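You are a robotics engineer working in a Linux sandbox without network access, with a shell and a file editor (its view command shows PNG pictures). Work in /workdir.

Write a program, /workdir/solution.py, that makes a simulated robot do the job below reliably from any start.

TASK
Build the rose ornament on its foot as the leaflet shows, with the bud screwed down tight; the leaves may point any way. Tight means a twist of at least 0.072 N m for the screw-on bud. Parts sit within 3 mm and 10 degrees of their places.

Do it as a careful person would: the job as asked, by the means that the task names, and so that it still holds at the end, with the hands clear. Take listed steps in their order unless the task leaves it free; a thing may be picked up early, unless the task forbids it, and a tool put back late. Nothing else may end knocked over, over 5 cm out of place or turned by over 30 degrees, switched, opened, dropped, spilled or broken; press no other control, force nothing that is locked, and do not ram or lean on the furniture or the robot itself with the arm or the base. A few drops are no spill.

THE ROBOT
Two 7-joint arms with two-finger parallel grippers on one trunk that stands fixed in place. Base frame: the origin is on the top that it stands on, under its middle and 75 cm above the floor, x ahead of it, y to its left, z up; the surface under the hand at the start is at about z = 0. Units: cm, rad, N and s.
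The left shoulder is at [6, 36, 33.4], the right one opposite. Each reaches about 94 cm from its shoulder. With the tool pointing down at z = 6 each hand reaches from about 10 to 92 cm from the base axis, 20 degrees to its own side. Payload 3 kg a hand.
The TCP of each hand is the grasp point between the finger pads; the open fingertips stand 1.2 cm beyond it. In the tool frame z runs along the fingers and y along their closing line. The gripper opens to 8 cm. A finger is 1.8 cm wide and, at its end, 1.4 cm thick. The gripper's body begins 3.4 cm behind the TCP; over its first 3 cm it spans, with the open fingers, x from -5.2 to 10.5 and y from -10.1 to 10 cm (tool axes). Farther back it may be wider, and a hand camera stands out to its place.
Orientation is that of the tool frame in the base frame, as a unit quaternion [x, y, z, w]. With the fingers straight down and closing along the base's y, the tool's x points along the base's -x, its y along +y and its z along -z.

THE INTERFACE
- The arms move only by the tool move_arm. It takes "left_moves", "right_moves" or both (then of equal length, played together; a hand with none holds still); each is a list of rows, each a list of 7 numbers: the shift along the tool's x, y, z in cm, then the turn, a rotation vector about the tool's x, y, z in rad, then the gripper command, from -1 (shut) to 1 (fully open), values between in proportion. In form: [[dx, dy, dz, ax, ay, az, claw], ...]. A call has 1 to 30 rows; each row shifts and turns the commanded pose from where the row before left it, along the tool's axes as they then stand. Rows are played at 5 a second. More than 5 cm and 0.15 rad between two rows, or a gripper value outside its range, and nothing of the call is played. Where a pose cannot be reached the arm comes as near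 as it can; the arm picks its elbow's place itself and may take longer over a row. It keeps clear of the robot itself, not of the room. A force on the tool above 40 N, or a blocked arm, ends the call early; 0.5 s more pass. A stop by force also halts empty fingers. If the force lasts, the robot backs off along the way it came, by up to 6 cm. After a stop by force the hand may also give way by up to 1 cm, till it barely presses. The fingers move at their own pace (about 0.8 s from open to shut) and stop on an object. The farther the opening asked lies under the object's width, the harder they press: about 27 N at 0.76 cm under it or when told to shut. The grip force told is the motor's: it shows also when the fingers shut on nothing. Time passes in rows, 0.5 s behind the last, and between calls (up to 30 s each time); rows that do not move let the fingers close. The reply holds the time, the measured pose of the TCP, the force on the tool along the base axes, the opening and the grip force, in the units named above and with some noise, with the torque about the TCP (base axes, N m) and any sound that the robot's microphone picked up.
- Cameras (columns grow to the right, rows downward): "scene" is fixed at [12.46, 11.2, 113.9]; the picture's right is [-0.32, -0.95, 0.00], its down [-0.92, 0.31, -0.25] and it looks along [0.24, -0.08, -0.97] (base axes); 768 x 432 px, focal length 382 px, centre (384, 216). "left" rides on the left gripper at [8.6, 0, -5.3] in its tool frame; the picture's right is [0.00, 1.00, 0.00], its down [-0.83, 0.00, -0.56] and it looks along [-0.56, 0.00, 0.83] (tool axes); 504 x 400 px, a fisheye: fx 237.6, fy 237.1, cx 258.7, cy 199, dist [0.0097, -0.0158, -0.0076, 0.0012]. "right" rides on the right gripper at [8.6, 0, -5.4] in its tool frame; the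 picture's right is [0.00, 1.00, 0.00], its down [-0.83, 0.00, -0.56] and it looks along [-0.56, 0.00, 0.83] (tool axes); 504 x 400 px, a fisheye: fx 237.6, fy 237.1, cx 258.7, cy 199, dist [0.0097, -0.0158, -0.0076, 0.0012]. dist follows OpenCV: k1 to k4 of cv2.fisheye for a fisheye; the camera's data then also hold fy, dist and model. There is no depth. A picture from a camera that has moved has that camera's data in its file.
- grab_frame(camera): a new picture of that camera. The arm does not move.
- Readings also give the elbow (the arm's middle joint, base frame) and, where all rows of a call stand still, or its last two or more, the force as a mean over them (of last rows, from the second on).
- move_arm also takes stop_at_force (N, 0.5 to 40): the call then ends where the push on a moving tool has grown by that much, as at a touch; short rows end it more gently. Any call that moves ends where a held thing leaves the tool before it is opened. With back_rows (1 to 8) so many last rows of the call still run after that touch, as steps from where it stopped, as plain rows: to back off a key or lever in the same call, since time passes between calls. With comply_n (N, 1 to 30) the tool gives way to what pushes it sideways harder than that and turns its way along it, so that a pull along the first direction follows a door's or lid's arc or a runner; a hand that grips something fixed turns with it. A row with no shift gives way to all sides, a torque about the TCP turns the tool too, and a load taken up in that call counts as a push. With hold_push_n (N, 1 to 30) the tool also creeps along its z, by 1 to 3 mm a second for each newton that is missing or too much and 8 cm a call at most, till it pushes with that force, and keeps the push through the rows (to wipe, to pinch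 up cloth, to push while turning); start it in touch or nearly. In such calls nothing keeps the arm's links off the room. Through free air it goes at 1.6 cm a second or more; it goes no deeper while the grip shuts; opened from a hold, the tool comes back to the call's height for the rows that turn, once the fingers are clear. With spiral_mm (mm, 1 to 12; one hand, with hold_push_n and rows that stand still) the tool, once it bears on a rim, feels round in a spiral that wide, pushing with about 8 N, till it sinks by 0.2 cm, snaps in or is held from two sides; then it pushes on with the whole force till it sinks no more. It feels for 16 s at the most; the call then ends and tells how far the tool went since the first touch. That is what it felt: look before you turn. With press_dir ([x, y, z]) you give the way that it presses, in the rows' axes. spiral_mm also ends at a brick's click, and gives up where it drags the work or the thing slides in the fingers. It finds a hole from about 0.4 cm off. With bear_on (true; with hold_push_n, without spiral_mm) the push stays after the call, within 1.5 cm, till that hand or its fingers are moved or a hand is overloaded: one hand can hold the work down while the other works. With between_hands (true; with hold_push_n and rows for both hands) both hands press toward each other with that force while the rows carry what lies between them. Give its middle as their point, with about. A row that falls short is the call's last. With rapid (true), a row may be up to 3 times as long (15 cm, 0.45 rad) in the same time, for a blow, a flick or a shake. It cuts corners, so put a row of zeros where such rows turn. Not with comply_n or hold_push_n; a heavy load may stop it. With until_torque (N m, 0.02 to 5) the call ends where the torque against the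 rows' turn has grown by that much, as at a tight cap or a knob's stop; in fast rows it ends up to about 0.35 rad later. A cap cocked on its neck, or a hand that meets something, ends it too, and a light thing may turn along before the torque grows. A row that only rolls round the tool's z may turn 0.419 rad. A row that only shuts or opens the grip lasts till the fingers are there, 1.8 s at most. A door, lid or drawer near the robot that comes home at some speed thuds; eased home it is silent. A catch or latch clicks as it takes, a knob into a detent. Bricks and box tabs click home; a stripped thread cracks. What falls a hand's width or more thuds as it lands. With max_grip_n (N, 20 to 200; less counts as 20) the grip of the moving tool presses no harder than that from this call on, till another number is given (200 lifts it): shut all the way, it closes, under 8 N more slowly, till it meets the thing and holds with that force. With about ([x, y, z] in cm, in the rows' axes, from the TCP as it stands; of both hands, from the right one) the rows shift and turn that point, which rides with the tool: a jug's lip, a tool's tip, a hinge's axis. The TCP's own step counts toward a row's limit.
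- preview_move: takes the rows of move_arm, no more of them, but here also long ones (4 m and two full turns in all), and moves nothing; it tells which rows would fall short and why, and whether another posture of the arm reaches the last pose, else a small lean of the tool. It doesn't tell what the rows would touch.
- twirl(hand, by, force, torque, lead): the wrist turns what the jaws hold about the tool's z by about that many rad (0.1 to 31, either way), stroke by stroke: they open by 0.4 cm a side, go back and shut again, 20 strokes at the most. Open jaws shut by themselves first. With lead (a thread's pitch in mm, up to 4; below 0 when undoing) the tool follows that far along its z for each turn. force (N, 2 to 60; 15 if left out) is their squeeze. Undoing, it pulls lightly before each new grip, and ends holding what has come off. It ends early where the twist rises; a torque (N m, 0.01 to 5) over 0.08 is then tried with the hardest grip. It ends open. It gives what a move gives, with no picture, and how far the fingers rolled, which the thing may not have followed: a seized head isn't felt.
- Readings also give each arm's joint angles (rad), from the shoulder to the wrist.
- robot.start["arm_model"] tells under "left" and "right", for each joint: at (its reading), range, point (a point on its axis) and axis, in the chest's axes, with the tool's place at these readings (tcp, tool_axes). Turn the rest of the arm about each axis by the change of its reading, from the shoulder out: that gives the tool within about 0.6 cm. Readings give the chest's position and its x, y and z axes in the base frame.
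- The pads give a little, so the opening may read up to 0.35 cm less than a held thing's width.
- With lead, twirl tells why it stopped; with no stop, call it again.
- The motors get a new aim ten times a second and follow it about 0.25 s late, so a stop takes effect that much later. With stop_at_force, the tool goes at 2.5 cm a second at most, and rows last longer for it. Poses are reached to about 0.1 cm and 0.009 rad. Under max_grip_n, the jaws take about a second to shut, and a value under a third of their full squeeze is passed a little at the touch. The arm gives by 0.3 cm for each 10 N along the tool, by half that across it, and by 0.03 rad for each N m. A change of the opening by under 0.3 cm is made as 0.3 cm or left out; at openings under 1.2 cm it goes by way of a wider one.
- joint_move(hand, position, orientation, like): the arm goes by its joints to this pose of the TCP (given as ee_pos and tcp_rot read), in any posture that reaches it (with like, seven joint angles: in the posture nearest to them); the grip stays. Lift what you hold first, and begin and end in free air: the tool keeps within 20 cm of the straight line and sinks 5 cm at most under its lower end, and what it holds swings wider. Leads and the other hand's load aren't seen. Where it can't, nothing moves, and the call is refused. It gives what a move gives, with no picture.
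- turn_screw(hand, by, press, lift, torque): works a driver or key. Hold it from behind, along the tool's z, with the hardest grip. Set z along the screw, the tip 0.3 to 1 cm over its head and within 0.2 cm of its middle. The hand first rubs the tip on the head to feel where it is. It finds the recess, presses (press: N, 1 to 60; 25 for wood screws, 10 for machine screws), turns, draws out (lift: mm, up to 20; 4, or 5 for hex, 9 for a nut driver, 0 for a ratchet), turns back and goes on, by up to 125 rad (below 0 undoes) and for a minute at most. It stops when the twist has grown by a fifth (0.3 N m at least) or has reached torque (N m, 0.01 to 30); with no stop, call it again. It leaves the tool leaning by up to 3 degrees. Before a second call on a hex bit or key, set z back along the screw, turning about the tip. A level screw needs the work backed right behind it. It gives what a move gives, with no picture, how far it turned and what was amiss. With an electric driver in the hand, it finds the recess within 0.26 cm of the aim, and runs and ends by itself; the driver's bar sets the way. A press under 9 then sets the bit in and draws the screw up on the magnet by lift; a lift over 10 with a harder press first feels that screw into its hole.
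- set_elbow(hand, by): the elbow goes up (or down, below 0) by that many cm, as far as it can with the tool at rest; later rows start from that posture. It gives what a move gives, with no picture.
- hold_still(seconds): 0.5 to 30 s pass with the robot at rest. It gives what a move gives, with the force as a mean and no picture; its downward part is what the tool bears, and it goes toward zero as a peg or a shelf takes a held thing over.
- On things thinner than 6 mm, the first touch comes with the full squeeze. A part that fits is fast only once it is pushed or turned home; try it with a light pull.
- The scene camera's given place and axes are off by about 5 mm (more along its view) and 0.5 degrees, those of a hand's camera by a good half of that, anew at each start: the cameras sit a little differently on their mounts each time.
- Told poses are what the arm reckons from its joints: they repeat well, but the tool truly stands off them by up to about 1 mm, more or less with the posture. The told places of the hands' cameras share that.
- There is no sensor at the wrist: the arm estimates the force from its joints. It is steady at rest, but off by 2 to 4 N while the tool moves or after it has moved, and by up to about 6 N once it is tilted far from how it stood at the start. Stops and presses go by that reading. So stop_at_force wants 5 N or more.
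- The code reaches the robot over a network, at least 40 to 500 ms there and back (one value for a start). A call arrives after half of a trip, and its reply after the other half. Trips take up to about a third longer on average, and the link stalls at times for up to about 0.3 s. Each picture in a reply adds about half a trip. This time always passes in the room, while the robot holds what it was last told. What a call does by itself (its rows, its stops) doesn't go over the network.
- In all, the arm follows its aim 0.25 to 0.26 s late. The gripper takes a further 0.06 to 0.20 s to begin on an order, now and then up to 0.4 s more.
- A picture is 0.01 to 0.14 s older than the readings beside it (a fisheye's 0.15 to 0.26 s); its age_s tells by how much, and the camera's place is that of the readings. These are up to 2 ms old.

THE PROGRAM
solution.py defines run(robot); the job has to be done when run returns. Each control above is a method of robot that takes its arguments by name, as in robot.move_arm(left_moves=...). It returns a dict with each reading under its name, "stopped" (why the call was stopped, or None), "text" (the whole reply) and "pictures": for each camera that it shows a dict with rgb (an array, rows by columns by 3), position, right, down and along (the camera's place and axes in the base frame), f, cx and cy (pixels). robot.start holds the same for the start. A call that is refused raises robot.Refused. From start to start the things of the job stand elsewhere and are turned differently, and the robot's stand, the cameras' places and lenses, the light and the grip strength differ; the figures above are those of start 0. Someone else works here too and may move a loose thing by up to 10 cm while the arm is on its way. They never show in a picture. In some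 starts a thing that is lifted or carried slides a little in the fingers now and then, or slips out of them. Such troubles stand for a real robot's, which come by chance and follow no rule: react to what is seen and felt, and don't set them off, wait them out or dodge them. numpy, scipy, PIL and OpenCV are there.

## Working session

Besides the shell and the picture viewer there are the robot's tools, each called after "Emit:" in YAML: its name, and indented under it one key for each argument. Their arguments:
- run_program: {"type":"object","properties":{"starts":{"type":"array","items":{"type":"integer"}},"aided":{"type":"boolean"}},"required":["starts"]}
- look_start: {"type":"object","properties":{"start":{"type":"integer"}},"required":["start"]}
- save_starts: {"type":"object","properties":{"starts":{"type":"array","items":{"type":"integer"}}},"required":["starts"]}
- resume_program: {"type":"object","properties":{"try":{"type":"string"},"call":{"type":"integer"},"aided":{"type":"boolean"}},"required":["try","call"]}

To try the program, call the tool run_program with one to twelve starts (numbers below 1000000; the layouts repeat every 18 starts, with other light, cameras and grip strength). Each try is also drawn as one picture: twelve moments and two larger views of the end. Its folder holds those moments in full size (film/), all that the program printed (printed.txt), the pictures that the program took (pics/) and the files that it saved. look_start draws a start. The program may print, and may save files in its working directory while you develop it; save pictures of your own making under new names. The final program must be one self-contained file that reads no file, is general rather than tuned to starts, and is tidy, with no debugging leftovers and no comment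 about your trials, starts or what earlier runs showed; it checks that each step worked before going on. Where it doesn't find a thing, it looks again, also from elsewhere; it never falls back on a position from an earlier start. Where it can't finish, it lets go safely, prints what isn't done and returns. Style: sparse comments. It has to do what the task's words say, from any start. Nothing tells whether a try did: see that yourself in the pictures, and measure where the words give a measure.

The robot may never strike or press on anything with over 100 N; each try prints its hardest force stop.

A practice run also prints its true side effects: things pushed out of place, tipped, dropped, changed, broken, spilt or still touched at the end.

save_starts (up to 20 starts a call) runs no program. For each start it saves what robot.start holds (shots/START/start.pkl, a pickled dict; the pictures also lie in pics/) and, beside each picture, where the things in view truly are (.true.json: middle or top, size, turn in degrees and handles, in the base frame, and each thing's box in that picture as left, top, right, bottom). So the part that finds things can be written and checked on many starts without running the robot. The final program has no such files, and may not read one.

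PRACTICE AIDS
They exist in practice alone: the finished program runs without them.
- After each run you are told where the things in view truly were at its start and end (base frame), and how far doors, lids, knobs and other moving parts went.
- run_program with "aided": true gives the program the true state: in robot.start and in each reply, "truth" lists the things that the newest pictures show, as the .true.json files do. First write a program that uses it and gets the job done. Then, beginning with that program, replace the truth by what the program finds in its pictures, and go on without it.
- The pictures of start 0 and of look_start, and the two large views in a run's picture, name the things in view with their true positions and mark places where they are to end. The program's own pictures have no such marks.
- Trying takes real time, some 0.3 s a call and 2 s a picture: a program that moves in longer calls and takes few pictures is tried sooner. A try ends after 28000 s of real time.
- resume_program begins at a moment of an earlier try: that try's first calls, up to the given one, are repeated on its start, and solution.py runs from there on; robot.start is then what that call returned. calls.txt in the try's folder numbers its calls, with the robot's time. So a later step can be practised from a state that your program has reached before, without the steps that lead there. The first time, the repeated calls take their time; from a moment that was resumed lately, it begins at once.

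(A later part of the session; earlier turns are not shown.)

```bash
cd /workdir && cat src/a_geo.py src/b_kin.py src/c_cam.py src/d_rig.py
```

```text
import itertools
import math
from collections import Counter, namedtuple
from contextlib import suppress
from operator import itemgetter

import cv2
import numpy as np
from scipy import ndimage
from scipy.optimize import linear_sum_assignment
from scipy.sparse.csgraph import dijkstra
from scipy.spatial import cKDTree
from scipy.spatial.transform import Rotation

X, Y, Z = np.eye(3)
DEG = math.pi / 180
FIFTH = 2 * math.pi / 5
HANDS = ("left", "right")
first = itemgetter(0)


def other(hand):
    return HANDS[hand == "left"]


def unit(v):
    v = np.asarray(v, float)
    return v / (np.linalg.norm(v, axis=-1, keepdims=True) + 1e-12)


def rot(vector):
    return Rotation.from_rotvec(vector).as_matrix()


def rotvec(matrix):
    return Rotation.from_matrix(matrix).as_rotvec()


def pose(turn=None, at=(0, 0, 0)):
    T = np.eye(4)
    if turn is not None:
        T[:3, :3] = turn
    T[:3, 3] = at
    return T


def inv(T):
    return np.linalg.inv(T)


def apply(T, points):
    return np.asarray(points, float) @ np.swapaxes(T[..., :3, :3], -1, -2) + T[..., None, :3, 3]


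def shifted(T, by):
    T = np.array(T)
    T[..., :3, 3] += by
    return T


def backed(tool, by):
    return shifted(tool, -np.asarray(by)[..., None] * tool[..., :3, 2])


def at_height(T, z):
    return shifted(T, (z - T[..., 2, 3])[..., None] * Z)


def frame(z, y):
    """Axes with the given z, and y as near to the given one as can be."""
    z = unit(z)
    x = unit(np.cross(y, z))
    return np.column_stack([x, np.cross(z, x), z])


def heading(angle):
    return np.array([math.cos(angle), math.sin(angle), 0.0])


def yaw_of(T):
    return math.atan2(T[1, 0], T[0, 0])


def angle_between(a, b):
    return math.acos(float(np.clip(unit(a) @ unit(b), -1, 1)))


def wrap(angle, period=2 * math.pi):
    return (angle + period / 2) % period - period / 2


def gap(A, B):
    return np.linalg.norm(A[:3, 3] - B[:3, 3]), np.linalg.norm(rotvec(A[:3, :3].T @ B[:3, :3]))


def blend(A, B, share):
    turn = A[:3, :3] @ rot(share * rotvec(A[:3, :3].T @ B[:3, :3]))
    return pose(turn, A[:3, 3] + share * (B[:3, 3] - A[:3, 3]))


def spiral(step, count):
    """Level offsets that cover a disc evenly, from its middle outward."""
    return [step * math.sqrt(k) * heading(2.4 * k) for k in range(1, count + 1)]


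def lattice(x, y, z, step):
    return np.stack(np.meshgrid(*(np.arange(*ends, step, dtype=np.float32) for ends in (x, y, z)), indexing="ij"), -1)


# The robot keeps its hands this far from the axis on which an arm stands.
PEDESTAL = 10.4


class Arm:
    """Kinematics of one arm, and balls that enclose its links."""

    def __init__(self, start, hand):
        model = start["arm_model"][hand]
        chest, axes = np.array(start["chest position"]), np.array(start["chest axes"])
        self.at = np.array(model["at"])
        self.low, self.high = np.array(model["range"]).T
        self.point = np.array(model["point"]) @ axes + chest
        self.axis = unit(np.array(model["axis"]) @ axes)
        tool_axes = np.array(model["tool_axes"]) @ axes
        self.tool = pose(frame(tool_axes[2], tool_axes[1]), np.array(model["tcp"]) @ axes + chest)
        self.shoulder = self.point[0]
        self.side = np.sign(self.shoulder[1])
        self.link, self.centre, self.radius = self._balls()

    def _balls(self):
        p, a = self.point, self.axis
        upper = unit(p[2] - p[0])
        fore = a[4] * np.sign(a[4] @ (p[4] - p[3]))
        tool = self.tool
        balls = [(0, p[0] - h * Z, PEDESTAL) for h in (30, 25, 20, 15, 10)]
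        balls += [(0, p[0] - 27 * Z - 8 * X, 11.5)]
        balls += [(1, p[0] + s * a[1], 6.5) for s in (-7, 0, 7)]
        balls += [(2, p[0] + s * upper, 6.5) for s in (8, 16, 24)]
        balls += [(3, p[3] + s * a[3], 6.5) for s in (-5.5, 0, 5.5)]
        balls += [(4, p[4] - s * fore, 6.2) for s in (33, 27, 21)]
        balls += [(5, p[4] - s * fore + t * a[5], r) for s, t, r in ((15, 6, 4.5), (8, 8.5, 4.5), (0, 4.5, 5.5), (0, 9, 5.6))]
        balls += [(6, p[4], 5.5)]
        balls += [(7, apply(tool, [[0, 0, -z]])[0], 5.2) for z in (25, 19, 13)]
        balls += [(7, apply(tool, [[0, y, -7]])[0], 4.0) for y in (-7, -2.5, 2.5, 7)]
        balls += [(7, apply(tool, [[8.6, 0, -6]])[0], 2.8), (7, apply(tool, [[4, 0, -8.5]])[0], 2.5)]
        balls += [(7, apply(tool, [[0, y, -1]])[0], 2.2) for y in (-4, 0, 4)]
        return (np.array(column) for column in zip(*balls))

    def links(self, q):
        """The motion of every link from the posture in which the model was given."""
        q = np.atleast_2d(q)
        chain = [np.tile(np.eye(4), (len(q), 1, 1))]
        for j in range(7):
            step = chain[0].copy()
            K = np.cross(np.eye(3), self.axis[j])
            d = (q[:, j] - self.at[j])[:, None, None]
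            step[:, :3, :3] += np.sin(d) * K + (1 - np.cos(d)) * (K @ K)
            step[:, :3, 3] = self.point[j] - step[:, :3, :3] @ self.point[j]
            chain.append(chain[-1] @ step)
        return np.stack(chain, 1)

    def tool_at(self, q):
        return self.links(q)[:, 7] @ self.tool

    def balls(self, q):
        M = self.links(q)[:, self.link]
        return np.einsum("nbij,bj->nbi", M[..., :3, :3], self.centre) + M[..., :3, 3]

    def slack(self, q):
        """Each posture's distance to the nearest end of a joint's range; the elbow needs less."""
        room = np.minimum(q - self.low, self.high - q)
        return (room * [1, 1, 1, 2.5, 1, 1, 1]).min(-1)

    def solve(self, goals, q, rounds=45, relax=True):
        """Postures that reach the goals, found from q. Returns them and which ones got there."""
        q = np.array(q, float)
        for i in range(rounds):
            M = self.links(q)
            T = M[:, 7] @ self.tool
            axes = np.einsum("njab,jb->nja", M[:, :7, :3, :3], self.axis)
            points = np.einsum("njab,jb->nja", M[:, :7, :3, :3], self.point) + M[:, :7, :3, 3]
            turn = rotvec(goals[:, :3, :3] @ np.swapaxes(T[:, :3, :3], 1, 2))
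            error = np.concatenate([(goals[:, :3, 3] - T[:, :3, 3]) / 30, turn], 1)
            J = np.swapaxes(np.concatenate([np.cross(axes, T[:, None, :3, 3] - points) / 30, axes], 2), 1, 2)
            pull = np.zeros_like(q)
            if relax and i < rounds - 8:
                pull = np.maximum(0, self.low + 0.5 - q) - np.maximum(0, q - self.high + 0.5)
                pull[:, 3] = 0
                pull[:, 2] -= 0.25 * q[:, 2]
            rest = error - np.einsum("nij,nj->ni", J, pull)
            gain = np.linalg.solve(J @ np.swapaxes(J, 1, 2) + 1e-3 * np.eye(6), rest[..., None])[..., 0]
            step = np.einsum("nij,ni->nj", J, gain) + pull
            step *= np.minimum(1, 0.4 / (np.abs(step).max(1, keepdims=True) + 1e-9))
            q = np.clip(q + step, self.low + 0.02, self.high - 0.02)
        return q, np.abs(error).max(1) < 2e-3

    def postures(self, goals):
        """For each goal the easiest posture with the elbow up, and whether there is one."""
        goals = np.asarray(goals)
        wrist = goals[:, :3, 3] - 20 * goals[:, :3, 2] - self.shoulder
        seeds = np.tile([0, 0.1, 0, 2.1, 0, 0.9, 0], (len(goals), 3, 1)).astype(float)
        seeds[..., 0] = (np.arctan2(wrist[:, 1], wrist[:, 0]) * self.axis[0, 2])[:, None]
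        seeds[..., 6] = self.low[6] + (self.high[6] - self.low[6]) * np.array([0.17, 0.5, 0.83])
        q, found = self.solve(np.repeat(goals, 3, 0), seeds.reshape(-1, 7))
        strain = np.where(found, self.strain(q), np.inf).reshape(-1, 3)
        best = strain.argmin(1)
        rows = np.arange(len(goals))
        return q.reshape(-1, 3, 7)[rows, best], np.isfinite(strain[rows, best])

    def strain(self, q):
        near_end = np.maximum(0, 0.5 - self.slack(q))
        return 8 * near_end ** 2 + 0.3 * q[:, 2] ** 2 + 0.15 * q[:, 4] ** 2 + np.maximum(0, 0.9 - q[:, 3]) ** 2


def tints(rgb):
    logs = np.log(cv2.GaussianBlur(rgb.astype(np.float32), (0, 0), 0.7) + 3)
    return np.stack([logs[..., 0] - logs[..., 1], logs[..., 2] - logs[..., 1]], -1)


def commonest(values):
    centre = np.median(values, 0)
    for reach in (0.15, 0.08, 0.05, 0.04, 0.04, 0.04):
        apart = np.linalg.norm(values - centre, axis=1)
        centre = values[apart <= max(reach, apart.min())].mean(0)
    return centre


def ramp(values, low, high):
    return np.clip((values - low) / (high - low), 0, 1).astype(np.float32)


def sample(image, pixels):
    pixels = np.asarray(pixels, np.float32)
    flat = pixels.reshape(-1, 2)
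    padded = np.zeros((-(-len(flat) // 1024) * 1024 or 1024, 2), np.float32)
    padded[:len(flat)] = flat
    out = cv2.remap(image, padded.reshape(-1, 1024, 2), None, cv2.INTER_LINEAR, borderMode=cv2.BORDER_REPLICATE)
    return out.reshape((-1,) + image.shape[2:])[:len(flat)].reshape(pixels.shape[:-1] + image.shape[2:])


# A finger as boxes: half its width, then from and to outward of the pad's face, then from and to along the tool.
FINGER = np.array([[0.9, 0.0, 1.45, -0.8, 1.2], [1.0, 0.6, 2.2, -1.8, -0.6], [1.05, 1.2, 2.65, -3.5, -1.6],
                   [1.05, 0.0, 2.65, -4.5, -3.0]])


def finger_boxes(opening):
    boxes = []
    for half, inner, outer, back, front in FINGER:
        boxes.append([[-half, opening / 2 + inner, back], [half, opening / 2 + outer, front]])
        boxes.append([[-half, -opening / 2 - outer, back], [half, -opening / 2 - inner, front]])
    return np.array(boxes)


def told_pose(picture):
    return pose(frame(picture["along"], picture["down"]), picture["position"])


class View:
    """One picture of a hand's fisheye, whose place in the tool's axes is given."""

    def __init__(self, picture, tool, opening, camera, table_tint):
        self.rgb = np.asarray(picture["rgb"])
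        self.T = pose(told_pose(picture)[:3, :3], (tool @ camera)[:3, 3])
        self.tool, self.opening, self.table_tint = tool, opening, table_tint
        self.focal = np.array([picture["f"], picture["fy"]])
        self.middle = np.array([picture["cx"], picture["cy"]])
        self.dist = np.array(picture["dist"])
        self.size = np.array(self.rgb.shape[1::-1])
        self.smooth = cv2.GaussianBlur(self.rgb.astype(np.float32), (0, 0), 0.6)
        self._masks = {}

    @property
    def eye(self):
        return self.T[:3, 3]

    def _spread(self, theta):
        k, t = self.dist, theta * theta
        return 1 + t * (k[0] + t * (k[1] + t * (k[2] + t * k[3])))

    def project(self, points):
        c = (np.asarray(points, float) - self.eye) @ self.T[:3, :3]
        r = np.hypot(c[..., 0], c[..., 1]) + 1e-9
        theta = np.arctan2(r, c[..., 2])
        scale = theta * self._spread(np.minimum(theta, 1.3)) / r
        return self.middle + self.focal * c[..., :2] * scale[..., None]

    def rays(self, pixels):
        d = (np.asarray(pixels, float) - self.middle) / self.focal
        r = np.linalg.norm(d, axis=-1) + 1e-9
        theta = r
        for _ in range(4):
            theta = r / self._spread(theta)
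        local = np.concatenate([d * (np.sin(theta) / r)[..., None], np.cos(theta)[..., None]], -1)
        return local @ self.T[:3, :3].T

    def on_level(self, pixels, z):
        rays = self.rays(pixels)
        return self.eye + rays * ((z - self.eye[2]) / np.minimum(rays[..., 2], -1e-3))[..., None]

    def framed(self, pixels):
        inside = ((pixels > 3) & (pixels < self.size - 4)).all(-1)
        return inside & (np.linalg.norm(pixels - self.middle, axis=-1) < 0.99 * self.focal[0])

    def sees(self, points, margin=0.12):
        """Which points are in the picture and not behind the camera's own hand."""
        back = inv(self.tool)
        eye, local = apply(back, [self.eye])[0], apply(back, points)
        boxes = np.concatenate([finger_boxes(self.opening), [[[-3.2, -10.3, -12], [2.2, 10.3, -3.6]]]])
        way = local - eye
        way[np.abs(way) < 1e-9] = 1e-9
        a = (boxes[:, 0] - margin - eye) / way[:, None]
        b = (boxes[:, 1] + margin - eye) / way[:, None]
        enter, leave = np.minimum(a, b).max(-1), np.maximum(a, b).min(-1)
        return self.framed(self.project(points)) & ~((enter < leave) & (enter < 1) & (leave > 0)).any(1)

    def mask(self, colour):
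        """How much each pixel has the named colour, judged against the table's own."""
        if not self._masks:
            red, blue = np.moveaxis(tints(self.rgb) - self.table_tint, -1, 0)
            purple, pale = 0.8 * red + 0.6 * blue, 0.8 * blue - 0.6 * red
            lit = ramp(self.smooth.max(-1), 10, 22)
            plain = ramp(-np.abs(purple), -0.13, -0.08)
            pink = ramp(blue + 0.33 * red, 0.12, 0.21) * ramp(red, 0.06, 0.16) * lit
            self._masks = {"green": ramp(-purple, 0.13, 0.29) * lit,
                           "pink": pink,
                           "crimson": pink * ramp(purple, 0.3, 0.6),
                           "white": plain * ramp(pale, 0.05, 0.13) * ramp(self.smooth.max(-1), 50, 70),
                           "wood": plain * ramp(-pale, -0.07, -0.03) * lit}
        return self._masks[colour]

    def open_pixels(self):
        """One where the picture shows the room and not the camera's own hand."""
        pixels = np.stack(np.meshgrid(*(np.arange(1.5, n, 4) for n in self.size)), -1)
        seen = self.sees(self.eye + 30 * self.rays(pixels.reshape(-1, 2)), 0.35).reshape(pixels.shape[:2])
        return cv2.resize(cv2.erode(seen.astype(np.float32), np.ones((3, 3))), tuple(map(int, self.size)))

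    def depth_of(self, points):
        """How far off the nearest of the points is in each pixel; zero where there is none."""
        image, far = np.zeros(self.rgb.shape[:2], np.float32), np.linalg.norm(points - self.eye, axis=1)
        for pixel, d in sorted(zip(self.project(points), far), key=itemgetter(1), reverse=True):
            cv2.circle(image, tuple(map(int, pixel.round())), int(3.5 + 0.4 * self.focal[0] / d), float(d), -1)
        return image


MAST = np.array([[-2 - 0.2 * z, 0, z] for z in range(4, 110, 5)])


def joint_span(a, b):
    """How far two postures are apart; the wrist's joints count less."""
    return (np.abs(a - b) * [1, 1, 1, 1, 0.7, 0.7, 0.3]).max(-1)


class Trouble(Exception):
    """A step did not go as planned."""


class Rig:
    """The robot's two arms: readings, plain moves, and planned travel among what has been seen."""

    def __init__(self, robot):
        self.robot = robot
        self.reading = robot.start
        self.arms = {hand: Arm(robot.start, hand) for hand in HANDS}
        self.claw = dict.fromkeys(HANDS, 1.0)
        self.load = dict.fromkeys(HANDS)
        self.table_tint = dict.fromkeys(HANDS)
        self.camera = {hand: inv(self.tool(hand)) @ told_pose(robot.start["pictures"][hand]) for hand in HANDS}
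        self.obstacles = cKDTree([[0, 0, -50]])
        self.unreached = {hand: [] for hand in HANDS}

    def tool(self, hand):
        return pose(Rotation.from_quat(self.reading[hand + "_tcp_rot"]).as_matrix(), self.reading[hand + "_ee_pos"])

    def joints(self, hand):
        return np.array(self.reading[hand + "_joint angles"])

    def opening(self, hand):
        return self.reading[hand + "_grip_width"]

    def view(self, hand, reply):
        return View(reply["pictures"][hand], self.tool(hand), self.opening(hand), self.camera[hand], self.table_tint[hand])

    def look(self, hand):
        self.reading = self.robot.hold_still(seconds=0.5)
        return self.view(hand, self.robot.grab_frame(camera=hand))

    def calibrate(self, hand, views):
        """Learns the camera's mount and the table's colour from views with open fingers."""
        places = lattice((14, 56), (-54, 54), (0, 1), 1).reshape(-1, 3)
        self.table_tint[hand] = commonest(np.concatenate(
            [sample(tints(view.rgb), view.project(places[view.sees(places, 0.5)])) for view in views]))
        mount = mount_from_pads(views)
        self.camera[hand] = self.camera[hand] @ mount
        for view in views:
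            view.T, view.table_tint = view.T @ mount, self.table_tint[hand]

    def play(self, hand, rows, **options):
        rows = [[float(v) for v in row] for row in rows]
        for i in range(0, len(rows), 30):
            self.reading = self.robot.move_arm(**{hand + "_moves": rows[i:i + 30]}, **options)
            if self.reading["stopped"]:
                return False
        return True

    def rows(self, hand, way, step):
        here, rows = self.tool(hand), []
        for goal in way:
            far, turn = gap(here, goal)
            n = max(1, math.ceil(far / step), math.ceil(turn / min(0.14, 0.05 * step + 0.02)))
            poses = [blend(here, goal, i / n) for i in range(n + 1)]
            for a, b in zip(poses, poses[1:]):
                d = inv(a) @ b
                rows.append([*d[:3, 3], *rotvec(d[:3, :3]), self.claw[hand]])
            here = goal
        return rows

    def line(self, hand, *way, step=3.0, **options):
        """Straight through the given poses. True if the last one was reached."""
        done = self.play(hand, self.rows(hand, way, step), **options)
        far, turn = gap(self.tool(hand), way[-1])
        return done and far < 0.5 and turn < 0.05

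    def jaws(self, hand, opening, **options):
        self.claw[hand] = float(np.clip(opening / 4 - 1, -1, 1))
        self.play(hand, [[0] * 6 + [self.claw[hand]]], **options)
        return self.opening(hand)

    def roll(self, hand, angle):
        """Rolls the tool about its z until the wrist's last joint reads the angle."""
        arm = self.arms[hand]
        by = (angle - self.joints(hand)[6]) * (arm.axis[6] @ arm.tool[:3, 2])
        self.line(hand, *(self.tool(hand) @ pose(rot(share * by * Z)) for share in (0.33, 0.67, 1)))

    def clearance(self, hand, q, beside=None, near_work=False):
        """The least gap of each posture to the table, what stands on it, and the robot with its other arm beside."""
        arm, twin = self.arms[hand], self.arms[other(hand)]
        balls, radius, link = arm.balls(q), arm.radius, arm.link
        if self.load[hand] is not None and not near_work:
            load = self.load[hand]
            balls = np.concatenate([balls, apply(arm.tool_at(q), load)], 1)
            radius, link = np.append(radius, np.full(len(load), 1.0)), np.append(link, np.full(len(load), 7))

        def between(a, ra, b, rb):
            return (np.linalg.norm(a[:, :, None] - b[:, None], axis=-1) - ra[:, None] - rb).min((1, 2))

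        far, near, moving = link >= 6, link <= 2, link >= 2
        others = twin.balls(self.joints(other(hand)) if beside is None else beside)
        base, links, wrist = (-1.5, 1.5, 0) if near_work else (0.5, 4.2, 3)
        gaps = [between(balls[:, far], radius[far], balls[:, near], (radius + base * (link == 0))[near])]
        gaps.append(between(balls[:, moving], (radius + wrist * (link == 6))[moving],
                            others, twin.radius + np.where(twin.link == 0, base, links)))
        gaps.append(between(balls[:, moving], radius[moving], MAST[None], np.full(len(MAST), 5.0)))
        outer = (link >= 3) & (link < 8 - near_work)
        gaps.append((balls[:, outer, 2] - radius[outer]).min(1) - 1)
        gaps.append((self.obstacles.query(balls[:, outer], distance_upper_bound=15)[0] - radius[outer]).min(1))
        return np.min(gaps, 0)

    def working_room(self, hand, q):
        return self.clearance(hand, q, self.rest(other(hand)), near_work=True)

    def follow(self, hand, q, way):
        """The postures that the arm passes when it goes from q straight through the poses."""
        arm, passed, good = self.arms[hand], [], np.ones(len(q), bool)
        for goals in way:
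            q, found = arm.solve(goals, q, rounds=7, relax=False)
            good &= found
            passed.append(q)
        return np.stack(passed, 1), good

    def stops(self, hand, ends):
        """Postures by which a way between two others may lead, and what speaks against each."""
        arm, rng = self.arms[hand], np.random.default_rng(0)
        stops = [ends, [self.rest(hand, ends[:, 6].mean())]]
        for q, T in zip(ends, arm.tool_at(ends)):
            out = unit((T[:3, 3] - arm.shoulder) * [1, 1, 0])
            tries = np.array([shifted(T, max(4, z - T[2, 3]) * Z + r * out) for z in (20, 32, 42) for r in (-10, 0, 10)])
            stops.append(arm.solve(tries, np.tile(q, (len(tries), 1)), rounds=20, relax=False)[0])
        chance = [q + rng.normal(0, spread, (40, 7)) for q, spread in zip([*ends, ends.mean(0)], (0.2, 0.2, 0.5))]
        stops, chance = np.concatenate(stops), np.clip(np.concatenate(chance), arm.low + 0.1, arm.high - 0.1)
        return np.concatenate([stops, chance]), np.repeat([0.2, 1.0], [len(stops), len(chance)])

    def route(self, hand, goal, barred=()):
        """The stops on a short and clear way to the posture, or None."""
        ends = np.array([self.joints(hand), goal])
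        spare = self.clearance(hand, ends) - 0.3

        def clear(q):
            good = self.clearance(hand, q) >= np.minimum(1.5, (spare + 4 * joint_span(q[:, None], ends)).min(1))
            return np.all([good] + [joint_span(q, middle) > reach for middle, reach in barred], 0)

        def free(a, b):
            return clear(np.linspace(a, b, 3 + int(np.abs(b - a).max() / 0.06))).all()

        if free(*ends):
            return [goal]
        stops, cost = self.stops(hand, ends)
        good = clear(stops) | (np.arange(len(stops)) < 2)
        stops, checked = stops[good], set()
        lengths = joint_span(stops[:, None], stops) + cost[good]
        for _ in range(400):
            far, before = dijkstra(lengths, indices=0, return_predecessors=True)
            if not np.isfinite(far[1]):
                break
            way = [1]
            while way[0] != 0:
                way.insert(0, before[way[0]])
            for leg in set(zip(way, way[1:])) - checked:
                checked.add(leg)
                if not free(*stops[list(leg)]):
                    lengths[leg] = np.inf
            if np.isfinite(lengths[way[:-1], way[1:]]).all():
                return stops[way[1:]]
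        return None

    def rest(self, hand, roll=None):
        return np.array([0.0, -0.7, 0, 1.8, 0, 1.4, self.joints(hand)[6] if roll is None else roll])

    def swing(self, hand, q):
        T = self.arms[hand].tool_at(q)[0]
        self.reading = self.robot.joint_move(hand=hand, position=T[:3, 3].tolist(), like=q.tolist(),
                                             orientation=Rotation.from_matrix(T[:3, :3]).as_quat().tolist())
        if self.reading["stopped"]:
            raise Trouble("the %s arm was stopped: %s" % (hand, self.reading["stopped"]))

    def reach(self, hand, goal):
        """By the joints to a posture, on a way that is clear. False if there is none."""
        barred = []
        while len(barred) < 3 and (way := self.route(hand, goal, barred)) is not None:
            try:
                for stop in way:
                    here = self.joints(hand)
                    for q in np.linspace(here, stop, math.ceil(joint_span(here, stop) / 0.7 + 1e-6) + 1)[1:]:
                        self.swing(hand, q)
                return True
            except self.robot.Refused:
                barred.append(((self.joints(hand) + q) / 2, 0.3 * joint_span(self.joints(hand), q)))
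        self.unreached[hand].append(goal)
        return False

    def travel(self, hand, goal):
        if not self.reach(hand, goal):
            raise Trouble("there is no clear way for the %s arm" % hand)

    def resting(self, hand):
        return np.abs(self.joints(hand) - self.rest(hand)).max() < 0.25

    def use(self, hand):
        """Gives this hand the room: the other one goes to rest."""
        if not self.resting(other(hand)):
            self.travel(other(hand), self.rest(other(hand)))

    def aim(self, hand, target, eye, ahead):
        """The tool's pose with which its camera, at eye, has the target in the middle and the fingers ahead."""
        return pose(frame(np.subtract(target, eye), ahead), eye) @ inv(self.camera[hand])

    def effort(self, hand, q, least=0.5):
        """What speaks against each posture: strained joints, little room, a long way or none."""
        room = self.clearance(hand, q, self.rest(other(hand)))
        cost = self.arms[hand].strain(q) + 0.15 * joint_span(q, self.joints(hand)) + np.interp(room, (0, 3, 5.5), (1.5, 0.5, 0))
        cost += sum(4 * (joint_span(q, goal) < 0.3) for goal in self.unreached[hand])
        return np.where(room > least, cost, np.inf)
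```

```bash
cd /workdir && cat src/e_shape.py src/f_fit.py src/g_parts.py
```

```text
KINDS = {"crimson": "pink"}


def lathe(profile, sides=20, bore=None):
    """A surface of revolution from (radius, z) points; those within bore become a pentagon's flats."""
    angle = np.linspace(0, 2 * math.pi, sides + 1)
    rings = []
    for r, z in profile:
        if bore is not None and r <= bore:
            side = np.floor(angle / FIFTH + 1e-9)
            share = (angle / FIFTH - side)[:, None]
            a, b = (np.column_stack([np.cos(k * FIFTH), np.sin(k * FIFTH)]) for k in (side, side + 1))
            ring = r / math.cos(FIFTH / 2) * (a + share * (b - a))
        else:
            ring = r * np.column_stack([np.cos(angle), np.sin(angle)])
        rings.append(np.column_stack([ring, np.full(sides + 1, z)]))
    return np.array(rings)


def tube(outer, inner, height, keyed=False):
    return lathe([(inner, 0), (outer, 0), (outer, height), (inner, height), (inner, 0)], 20, inner if keyed else None)


def leaf(reach, widths, heights, sag, thickness):
    """A leaf along x, as a flat tube round its midrib."""
    across = np.array([0, 0.6, 1, 1, 0.6, 0, -0.6, -1, -1, -0.6, 0])
    lower = np.array([0, 0, 0, 1, 1, 1, 1, 1, 0, 0, 0])
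    x = np.linspace(*reach, len(widths))[:, None]
    y = np.array(widths)[:, None] * across
    z = np.polyval(np.polyfit(np.linspace(*reach, len(heights)), heights, len(heights) - 1), x)
    return np.stack(np.broadcast_arrays(x, y, z - sag * y * y - thickness * lower), -1)[:, ::-1]


def wall(curve, t):
    """Points (radius, z) and outward normals on a cup's wall, a cubic Bezier curve."""
    c, t = np.reshape(curve, (4, 2)), np.asarray(t, float)[..., None]
    point = (1 - t) ** 3 * c[0] + 3 * t * (1 - t) ** 2 * c[1] + 3 * t * t * (1 - t) * c[2] + t ** 3 * c[3]
    along = unit((1 - t) ** 2 * (c[1] - c[0]) + 2 * t * (1 - t) * (c[2] - c[1]) + t * t * (c[3] - c[2]))
    return point, along[..., ::-1] * [1, -1]


def petal(curve, outline, cupping, spiral, thickness):
    """A petal along x: up its outer face and down its inner one."""
    v = np.array([-1, -0.88, -0.66, -0.35, 0, 0.35, 0.66, 0.88, 1])
    top = np.array([*outline[::-1], 1, *outline])
    t = np.array([0, 0.25, 0.45, 0.65, 0.83, 1, 1, 0.83, 0.65, 0.45, 0.25, 0])[:, None] * top
    point, normal = wall(curve, t)
    point = point + normal * (thickness * np.repeat([0.5, -0.5], 6))[:, None, None]
    radius = point[..., 0] + t * (spiral * v - cupping * v * v)
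    angle = v * (FIFTH / 2 + 0.02)
    return np.stack([radius * np.cos(angle), radius * np.sin(angle), point[..., 1]], -1)


def round_about(patch, count, start=0.0):
    return [patch @ rot((start + 2 * math.pi * k / count) * Z).T for k in range(count)]


class Shape:
    """A triangle mesh made of grids of points, with the edges that a camera can see on it."""

    def __init__(self, patches, colour, fold=0):
        self.patches, self.colour, self.fold = patches, colour, fold
        points, faces = [], []
        for patch in patches:
            flat = patch.reshape(-1, 3)
            same = np.array([min(near) for near in cKDTree(flat).query_ball_point(flat, 1e-6)])
            index = (same + sum(map(len, points))).reshape(patch.shape[:2])
            a, b, c, d = index[:-1, :-1], index[:-1, 1:], index[1:, 1:], index[1:, :-1]
            faces += [np.stack(corners, -1).reshape(-1, 3) for corners in ((a, b, c), (a, c, d))]
            points.append(flat)
        self.points, faces = np.concatenate(points), np.concatenate(faces)
        corner = self.points[faces]
        normals = np.cross(corner[:, 1] - corner[:, 0], corner[:, 2] - corner[:, 0])
        area = np.linalg.norm(normals, axis=1) / 2
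        self.faces, self.normals, area = faces[area > 1e-7], unit(normals[area > 1e-7]), area[area > 1e-7]
        sides = {}
        for i, face in enumerate(self.faces.tolist()):
            for k in range(3):
                sides.setdefault(tuple(sorted((face[k], face[k - 1]))), []).append(i)
        ends = np.array([edge for edge, both in sides.items() if len(both) == 2])
        pairs = np.array([both for both in sides.values() if len(both) == 2])
        bend = np.einsum("ij,ij->i", self.normals[pairs[:, 0]], self.normals[pairs[:, 1]])
        ends, pairs, bend = (a[bend < 0.99999] for a in (ends, pairs, bend))
        length = np.linalg.norm(self.points[ends[:, 0]] - self.points[ends[:, 1]], axis=1)
        cuts = np.maximum(1, np.round(length / 0.3)).astype(int)
        which = np.repeat(np.arange(len(ends)), cuts)
        self.ends, self.pairs, self.sharp = ends[which], pairs[which], bend[which] < 0.2
        self.share = np.concatenate([(np.arange(n) + 0.5) / n for n in cuts])[:, None]
        self.length = (length / cuts)[which]
        self.marks = self.marks_on(self.points)
        self.telling = (np.hypot(*self.marks[:, :2].T) > 0.9) | (colour is None)
        self.along = unit(self.points[self.ends[:, 1]] - self.points[self.ends[:, 0]])
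        self.middle = np.array([0, 0, (self.points[:, 2].min() + self.points[:, 2].max()) / 2])
        self.radius = np.linalg.norm(self.points - self.middle, axis=1).max()
        rng = np.random.default_rng(0)
        picked = rng.choice(len(area), int(40 * area.sum()), p=area / area.sum())
        cloud = np.einsum("nk,nkj->nj", rng.dirichlet([1, 1, 1], len(picked)), self.points[self.faces[picked]])
        cloud = np.concatenate([self.marks[self.sharp], cloud])
        self.cloud = cloud[np.sort(np.unique(np.round(cloud / 0.3), axis=0, return_index=True)[1])]

    def marks_on(self, points):
        return points[self.ends[:, 0]] * (1 - self.share) + points[self.ends[:, 1]] * self.share

    def meets(self, T, eye, rays):
        toward = apply(T, [self.middle])[0] - eye
        return bool((np.linalg.norm(np.cross(rays, toward), axis=1) < self.radius).any())

    def depth(self, eye, rays):
        """How far each ray from the eye goes till it meets the shape."""
        corner = self.points[self.faces] - eye
        height = np.einsum("ij,ij->i", corner[:, 0], self.normals)
        front = height < 0
        corner, rays = corner[front].astype(np.float32), rays.astype(np.float32)
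        hit = np.ones((len(rays), len(corner)), bool)
        for k in range(3):
            hit &= rays @ np.cross(corner[:, k], corner[:, k - 1] - corner[:, k]).T >= 0
        ray, face = np.nonzero(hit)
        out = np.full(len(rays), np.inf)
        slope = np.einsum("ij,ij->i", rays[ray], self.normals[front][face])
        np.minimum.at(out, ray, height[front][face] / np.minimum(slope, -1e-9))
        return out

    def edges(self, view, T, inner, hiding=()):
        """The marks on visible edges: their pixels and normals, which of them have to show, how much each
        should stand against another colour, and their weights. Close by, finer edges count and colours less."""
        eye = apply(inv(T), [view.eye])[0]
        close = inner and np.linalg.norm(eye - self.middle) < 16
        facing = np.einsum("nkj,nj->nk", self.normals[self.pairs], eye - self.marks) > 0
        rim = facing[:, 0] != facing[:, 1]
        index = np.flatnonzero(rim | (self.sharp & facing[:, 0]) if inner else rim)
        points = apply(T, self.marks[index])
        seen = view.sees(points) & (self.telling[index] | close)
        index, points = index[seen], points[seen]
        pixels = view.project(points)
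        tangent = (view.project(points + 0.01 * self.along[index] @ T[:3, :3].T) - pixels) / 0.01
        normal = unit(tangent[:, ::-1] * [1, -1])
        faces = self.faces[self.pairs[index, facing[index, 1].astype(int)]]
        toward = view.project(apply(T, self.points[faces].mean(1))) - pixels
        normal *= -np.sign(np.einsum("ij,ij->i", normal, toward))[:, None]
        rays = view.rays(pixels + 0.6 * normal)
        far = np.linalg.norm(points - view.eye, axis=1)
        behind = self.depth(eye, rays @ T[:3, :3]) - far
        outline = np.isinf(behind)
        keep = outline | (behind > np.where(rim[index], 0.4, -0.15)) if inner else outline.copy()
        contrast = outline.copy()
        for shape, U in hiding:
            if not shape.meets(U, view.eye, rays):
                continue
            beyond = shape.depth(apply(inv(U), [view.eye])[0], rays @ U[:3, :3]) - far
            keep &= beyond > -0.15
            contrast &= np.isinf(beyond) | (KINDS.get(shape.colour, shape.colour) != KINDS.get(self.colour, self.colour))
        weight = np.minimum(1, np.linalg.norm(tangent, axis=1) * self.length[index] / 4)
        keep &= (weight > 0.03) & (contrast | inner)
        due = (outline | (rim[index] & close)) * np.where(contrast | close, 1, 0.4)
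        return index[keep], pixels[keep], normal[keep], due[keep], contrast[keep] * (0.6 if close else 1), weight[keep]


BOARD = 0.9
# How far a pose may be off: along x, y and z, then about them.
FLAT = (4, 4, 0.02, 0.008, 0.008, 1.2)
LOOSE = (4, 4, 4, 1.2, 1.2, 1.2)
RESTING = (0.3, 0.3, 0.04, 0.01, 0.01, 0.1)
KNOWN = (0.12, 0.12, 0.12, 0.025, 0.025, 0.025)
SLID = (0.8, 0.8, 0.8, 0.3, 0.3, 0.3)
THREADED = (0.1, 0.1, 1, 0.03, 0.03, 0.4)
SLIDING = (4, 4, 0.004, 0.001, 0.001, 0.001)


def find_edges(view, colour, pixels, normals, contrast, reach):
    """Where along each normal the picture has the edge, and how sure that is."""
    step = 0.5 if reach < 6 else 1.0
    pad = int(2 / step)
    offsets = np.arange(-int(reach / step) - pad, int(reach / step) + pad + 1) * step
    places = pixels[:, None] + offsets[:, None] * normals[:, None]
    side = normals[:, None, ::-1] * [0.8, -0.8]
    profile = sum(sample(view.smooth, places + k * side) for k in (-1, 0, 1)) / 3
    slope = np.linalg.norm(profile[:, 2:] - profile[:, :-2], axis=-1)[:, pad - 1:len(offsets) - pad - 1] / (2 * step)
    level = np.linalg.norm(profile, axis=-1)[:, pad:-pad] + 60
    strength = slope / (slope + 0.04 * level)
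    if colour is not None:
        inside = sample(view.mask(colour), places)
        change = np.clip(inside[:, :-2 * pad] - inside[:, 2 * pad:], 0, 1)
        strength *= 0.7 + contrast[:, None] * (change - 0.7)
    offsets = offsets[pad:-pad]
    peak = np.zeros(slope.shape, bool)
    peak[:, 1:-1] = (slope[:, 1:-1] >= slope[:, :-2]) & (slope[:, 1:-1] > slope[:, 2:])
    best = (strength * peak * np.exp(-(offsets / reach) ** 2)).argmax(1).clip(1, len(offsets) - 2)
    rows = np.arange(len(best))
    a, b, c = (slope[rows, best + k] for k in (-1, 0, 1))
    shift = np.clip(0.5 * (a - c) / np.minimum(a - 2 * b + c, -1e-6), -1, 1)
    return offsets[best] + step * shift, ramp((strength * peak)[rows, best], 0.08, 0.45)


def nudged(T, about, by):
    """T shifted by by[:3] and turned by by[3:] about a point of the body."""
    centre = apply(T, [about])[0]
    turn = rot(by[3:])
    return pose(turn @ T[:3, :3], centre + by[:3] + turn @ (T[:3, 3] - centre))


def fit(shape, T, views, reaches, spread, hiding=(), riders=()):
    """Moves the shape, and those that ride on it, until their edges lie on the edges in the views.

    Several views may each be off by a little. Returns the pose and the share of the outline that matched."""
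    moved, score = np.zeros(6 + 2 * len(views)), 0.0
    stiffness = np.diag(16 / np.square([*spread, *[0.1 if len(views) > 1 else 1e-3] * 2 * len(views)]))
    for reach in reaches:
        centre = apply(T, [shape.middle])[0]
        bodies = [(shape, T)] + [(rider, T @ offset) for rider, offset in riders]
        terms = []
        for (k, view), (body, U) in itertools.product(enumerate(views), bodies):
            before = [both for both in bodies if both[0] is not body] + list(hiding)
            index, pixels, normals, due, contrast, weight = body.edges(view, U, reach <= 3, before)
            if len(index) < 4:
                continue
            offset, sure = find_edges(view, body.colour, pixels, normals, contrast, reach)
            points = apply(U, body.marks[index])
            d = np.stack([np.einsum("ij,ij->i", view.project(points + 0.01 * e) - pixels, normals) / 0.01
                          for e in (X, Y, Z)], 1)
            slip = np.kron(np.eye(len(views))[k], d @ view.T[:3, :2])
            terms.append((np.concatenate([d, np.cross(points - centre, d), slip], 1), offset, weight * sure, weight * due))
        if not terms:
            return T, 0.0
        J, e, w, n = (np.concatenate(column) for column in zip(*terms))
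        by = np.zeros_like(moved)
        for scale in (0.6, 0.3, 0.2):
            W = J.T * (w / (1 + ((e - J @ by) / max(0.5, scale * reach)) ** 2))
            by = np.linalg.solve(W @ J + stiffness, W @ e - stiffness @ moved)
        moved[:6] += by[:6]
        T = nudged(T, shape.middle, by[:6])
        slack = np.maximum(1.3, 0.07 * np.linalg.norm(J[:, :3], axis=1))
        good = (w > 0) * np.exp(-((e - J @ by) / slack) ** 2)
        score = float(n @ good / (n.sum() + 2))
    return T, score


def colour_match(shape, T, views, hiding=()):
    """How much more of the shape's colour the views show just within its outline than just without."""
    steps, weights = [[0]], [[2]]
    for view in views:
        _, pixels, normals, _, contrast, weight = shape.edges(view, T, False, hiding)
        inside, outside = (sample(view.mask(shape.colour), pixels + k * normals) for k in (-2, 3))
        steps.append(np.clip(inside - outside, 0, 1))
        weights.append(weight * contrast)
    return float(np.average(np.concatenate(steps), weights=np.concatenate(weights)))


def levelled(shape, T, floor):
    """The nearest pose in which the shape stands or lies squarely on the floor."""
    axis = T[:3, 2]
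    level = np.sign(axis[2]) * Z if abs(axis[2]) > 0.7 else unit(axis * [1, 1, 0])
    U = nudged(T, shape.middle, np.concatenate([np.zeros(3), angle_between(axis, level) * unit(np.cross(axis, level))]))
    return shifted(U, (floor - apply(U, shape.points)[:, 2].min()) * Z)


def settle(shape, T, views, reaches, hiding=()):
    """Fits a loose part as lying flat on the table or on a board, or else as leaning. Returns a score and the pose."""
    def judged(start, spread, handicap):
        U, score = fit(shape, start, views, reaches, spread, hiding)
        lowest = apply(U, shape.points)[:, 2].min()
        sunk, afloat = max(0, -lowest), np.clip(lowest - BOARD - 0.2, 0, 0.6)
        return (score + colour_match(shape, U, views, hiding)) / 2 - handicap - 0.2 * sunk - 0.1 * afloat, shifted(U, sunk * Z)

    flat = max((judged(levelled(shape, T, floor), FLAT, 0) for floor in (0, BOARD)), key=first)
    return max(flat, *(judged(start, LOOSE, 0.03) for start in (T, flat[1])), key=first)


def between_fingers(shape, T, view):
    """Fits a held part, which may have slid or swung between the pads. Returns a score and the pose."""
    def judged(spread, reaches, x=0, z=0, swing=0):
        start = view.tool @ pose(rot(swing * Y), (x, 0, z)) @ inv(view.tool) @ T
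        U, score = fit(shape, start, [view], (*reaches, 3, 2, 2), spread)
        return score - 0.04 * (spread is SLID) - np.dot(gap(T, U), (0.04, 0.3)), U

    fits = [judged(KNOWN, [5]), judged(SLID, [5]), judged(SLID, [14, 9, 6])]
    if max(map(first, fits)) < 0.76:
        fits += [judged(KNOWN, [4], swing=swing) for swing in np.linspace(-0.33, 0.33, 12)]
        fits += [judged(KNOWN, [4], x, z) for x, z in itertools.product(np.linspace(-0.6, 0.6, 5), repeat=2)]
    if max(map(first, fits)) < 0.7:
        fits += [judged(SLID, [9, 5], *slip) for slip in itertools.product(
            (0, -0.6, 0.6, -1.2, 1.2), (0, -0.8, 0.8, -1.6, 1.6), (0, -0.2, 0.2))]
    return max(fits, key=first)


def mount_from_pads(views):
    """Where a hand's camera sits on its mount, from where it sees the open fingers' dark pads."""
    view = views[0]
    grey = np.log(np.mean([each.smooth.sum(-1) for each in views], 0) + 30)
    face, back = view.opening / 2, view.opening / 2 + 0.9
    corners = np.array([[0.9, face, 0.95], [0.9, back, 0.95], [0.9, back, -0.5], [-0.92, back, -0.5], [-0.92, face, -0.5]])
    share = np.linspace(0.15, 0.85, 8)[:, None]
    marks = np.concatenate([a + share * (b - a) for a, b in zip(corners, corners[1:])])
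    along = np.repeat(unit(np.diff(corners, axis=0)), 8, 0)
    marks = apply(view.tool, np.concatenate([marks, marks * [1, -1, 1]]))
    along = np.concatenate([along, along * [-1, 1, -1]]) @ view.tool[:3, :3].T
    pixels = view.project(marks)
    normals = unit((view.project(marks + 0.01 * along) - pixels)[:, ::-1] * [1, -1])
    normals *= np.sign(((pixels - view.project(marks.reshape(2, -1, 3).mean(1)).repeat(32, 0)) * normals).sum())
    best = np.zeros(3)
    for step, reach in ((0.2, 3), (0.06, 1.5), (0.015, 0.8)):
        tries = best + step * lattice((-6, 7), (-6, 7), (-6, 7), 1).reshape(-1, 3)
        pixels = view.project(marks - tries[:, None] @ view.T[:3, :3].T)
        score = np.minimum(sample(grey, pixels + reach * normals) - sample(grey, pixels - reach * normals), 0.6).mean(1)
        best = np.average(tries, 0, np.exp((score - score.max()) / 0.01))
    return pose(None, best)


def stem_yaw(views, foot, low):
    """The turn of the five-sided stem above the given height, from where its corners show."""
    yaws, radius = np.arange(72) * DEG, 0.78
    across, shifts = np.arange(-44, 45) * 0.025, np.arange(-6, 7) * 0.02
    zones = [across < -0.7, np.abs(across) < 0.7, across > 0.7]
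    total = np.zeros(len(yaws))
    for view in views:
        toward = (view.eye - foot) * [1, 1, 0]
        far, side = np.linalg.norm(toward), np.cross(Z, unit(toward))
        angle = yaws[:, None] + np.arange(5) * FIFTH - math.atan2(toward[1], toward[0])
        corners = radius * np.sin(angle) * far / (far - radius * np.cos(angle)) + shifts[:, None, None]
        seen = far * np.cos(np.maximum(np.abs(wrap(angle)) - FIFTH / 2, 0)) > radius * math.cos(FIFTH / 2)
        votes = np.zeros((len(shifts), len(yaws)))
        for top in np.arange(15.2, low + 1.9, -2):
            axis = foot + np.arange(top - 2, top, 0.1)[:, None] * Z
            if not view.sees(axis, 0.9).all():
                continue
            strip = np.log(sample(view.smooth, view.project(axis[:, None] + across[:, None] * side)) + 20)
            slope = np.median(np.gradient(strip, axis=1), 0)
            blur = np.linalg.norm(axis[10] - view.eye) / view.focal[0]
            basis = np.exp(-0.5 * ((across - corners[..., None]) / blur) ** 2) * seen[..., None]
            basis = np.concatenate([basis, np.broadcast_to(zones, basis.shape[:2] + (3, len(across)))], 2)
            along = basis @ slope
            explained = (along * np.linalg.solve(basis @ np.swapaxes(basis, 2, 3) + 0.05 * np.eye(8), along)).sum((2, 3))
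            votes -= np.log(1.02 * (slope ** 2).sum() - explained + 1e-9)
        total += votes.max(0)
    return yaws[total.argmax()]


def rings_shown(T, view):
    """Above zero if the view shows the rings of the bud's top where T has them, below zero if the end is plain."""
    circle, end = np.array([heading(a) for a in np.arange(0, 6.2, 0.2)]), apply(T, [6.15 * Z])[0]
    facing = unit(view.eye - end) @ T[:3, 2]
    if facing < 0.3 or view.sees(apply(T, 6.15 * Z + circle)).mean() < 0.8:
        return 0.0
    centres = lattice((-0.4, 0.41), (-0.4, 0.41), (0, 0.01), 0.05).reshape(-1, 1, 3)
    inner, groove, outer = (np.log(sample(view.smooth[..., 0], view.project(apply(T, centres + r * circle + z * Z))) + 5)
                            for r, z in ((0.6, 6.3), (0.9, 6.15), (1.2, 6.04)))
    return facing * np.clip(np.median(np.minimum(inner, outer) - groove, 1).max() - 0.04, -0.04, 0.08)


def end_for_end(T):
    return T @ pose(rot(math.pi * X), 6.15 * Z)


def right_way(T, views):
    """Above zero if the bud has its top where T has it, below zero if it lies end for end."""
    return sum(rings_shown(T, view) - rings_shown(end_for_end(T), view) for view in views)


def cup_shape(curve, phase):
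    petals = round_about(petal(curve, (0.97, 0.895, 0.79, 0.7), 0.0, 0.145, 0.24), 5, phase)
    return Shape([tube(1.47, 0.665, 1.19, True)] + petals, "pink", 5)


# The parts in the leaflet's order, each with the height at which its underside belongs.
SEAT = {"long sleeve": 2.8, "leaf collar": 6.8, "short sleeve": 8.6, "sepal star": 11.1,
        "large cup": 12.7, "medium cup": 13.87, "small cup": 15.05, "bud": 16.27}
# Where the stem's five flats end, where the bud stands before it is screwed on, and where the stem ends.
SHOULDER, STUD, STEM_TOP = 15.63, 17.0, 17.5
WALLS = {"large cup": (1.1, 0.15, 5.17, -0.18, 4.52, 2.96, 5.99, 4.47),
         "medium cup": (1.1, 0.15, 4.04, 0.04, 3.19, 2.66, 4.44, 4.36),
         "small cup": (1.1, 0.15, 2.85, -0.04, 2.31, 2.28, 2.94, 4.05)}
SHAPES = {
    "long sleeve": Shape([tube(1.14, 0.845, 3.96)], "green"),
    "leaf collar": Shape([tube(1.3, 0.84, 1.75)] + round_about(leaf(
        (1.0, 6.79), (0.09, 0.84, 1.4, 1.63, 1.5, 1.1, 0.54, 0.02), (0.51, 1.54, 1.94, 1.59), -0.03, 0.23), 2), "green", 2),
    "short sleeve": Shape([tube(1.14, 0.845, 2.46)], "green"),
    "sepal star": Shape([tube(1.56, 0.66, 1.57, True)] + round_about(leaf(
        (1.45, 3.95), (0.12, 0.62, 0.84, 0.75, 0.41, 0.02), (1.05, 1.28, 1.15), -0.05, 0.26), 5, FIFTH / 2), "green", 5),
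    "large cup": cup_shape(WALLS["large cup"], 0),
    "medium cup": cup_shape(WALLS["medium cup"], FIFTH / 2),
    "small cup": cup_shape(WALLS["small cup"], 0),
    "bud": Shape([lathe([(0, 1), (0.43, 1), (0.43, 0), (1.22, 0), (1.5, 0.59), (1.55, 1.2), (1.6, 2.2), (1.62, 3.4),
                         (1.56, 4.7), (1.31, 6.04), (1.1, 6.04), (1.1, 4), (0.72, 4), (0.72, 6.3), (0.48, 6.3), (0.48, 4),
                         (0, 4)], 30)], "crimson"),
    "foot": Shape([lathe([(5.56, 0), (5.56, 0.55), (5.34, 1.46), (4.64, 1.86), (2.5, 1.9), (0, 2)], 40)], "white"),
    "stem": Shape([lathe([(0.635, 2.8), (0.635, SHOULDER), (0, SHOULDER)], 5, 0.635),
                   lathe([(0.63, SHOULDER), (0.35, 16.44), (0.35, 17.44), (0, 17.44)], 12)], None, 5),
}
```

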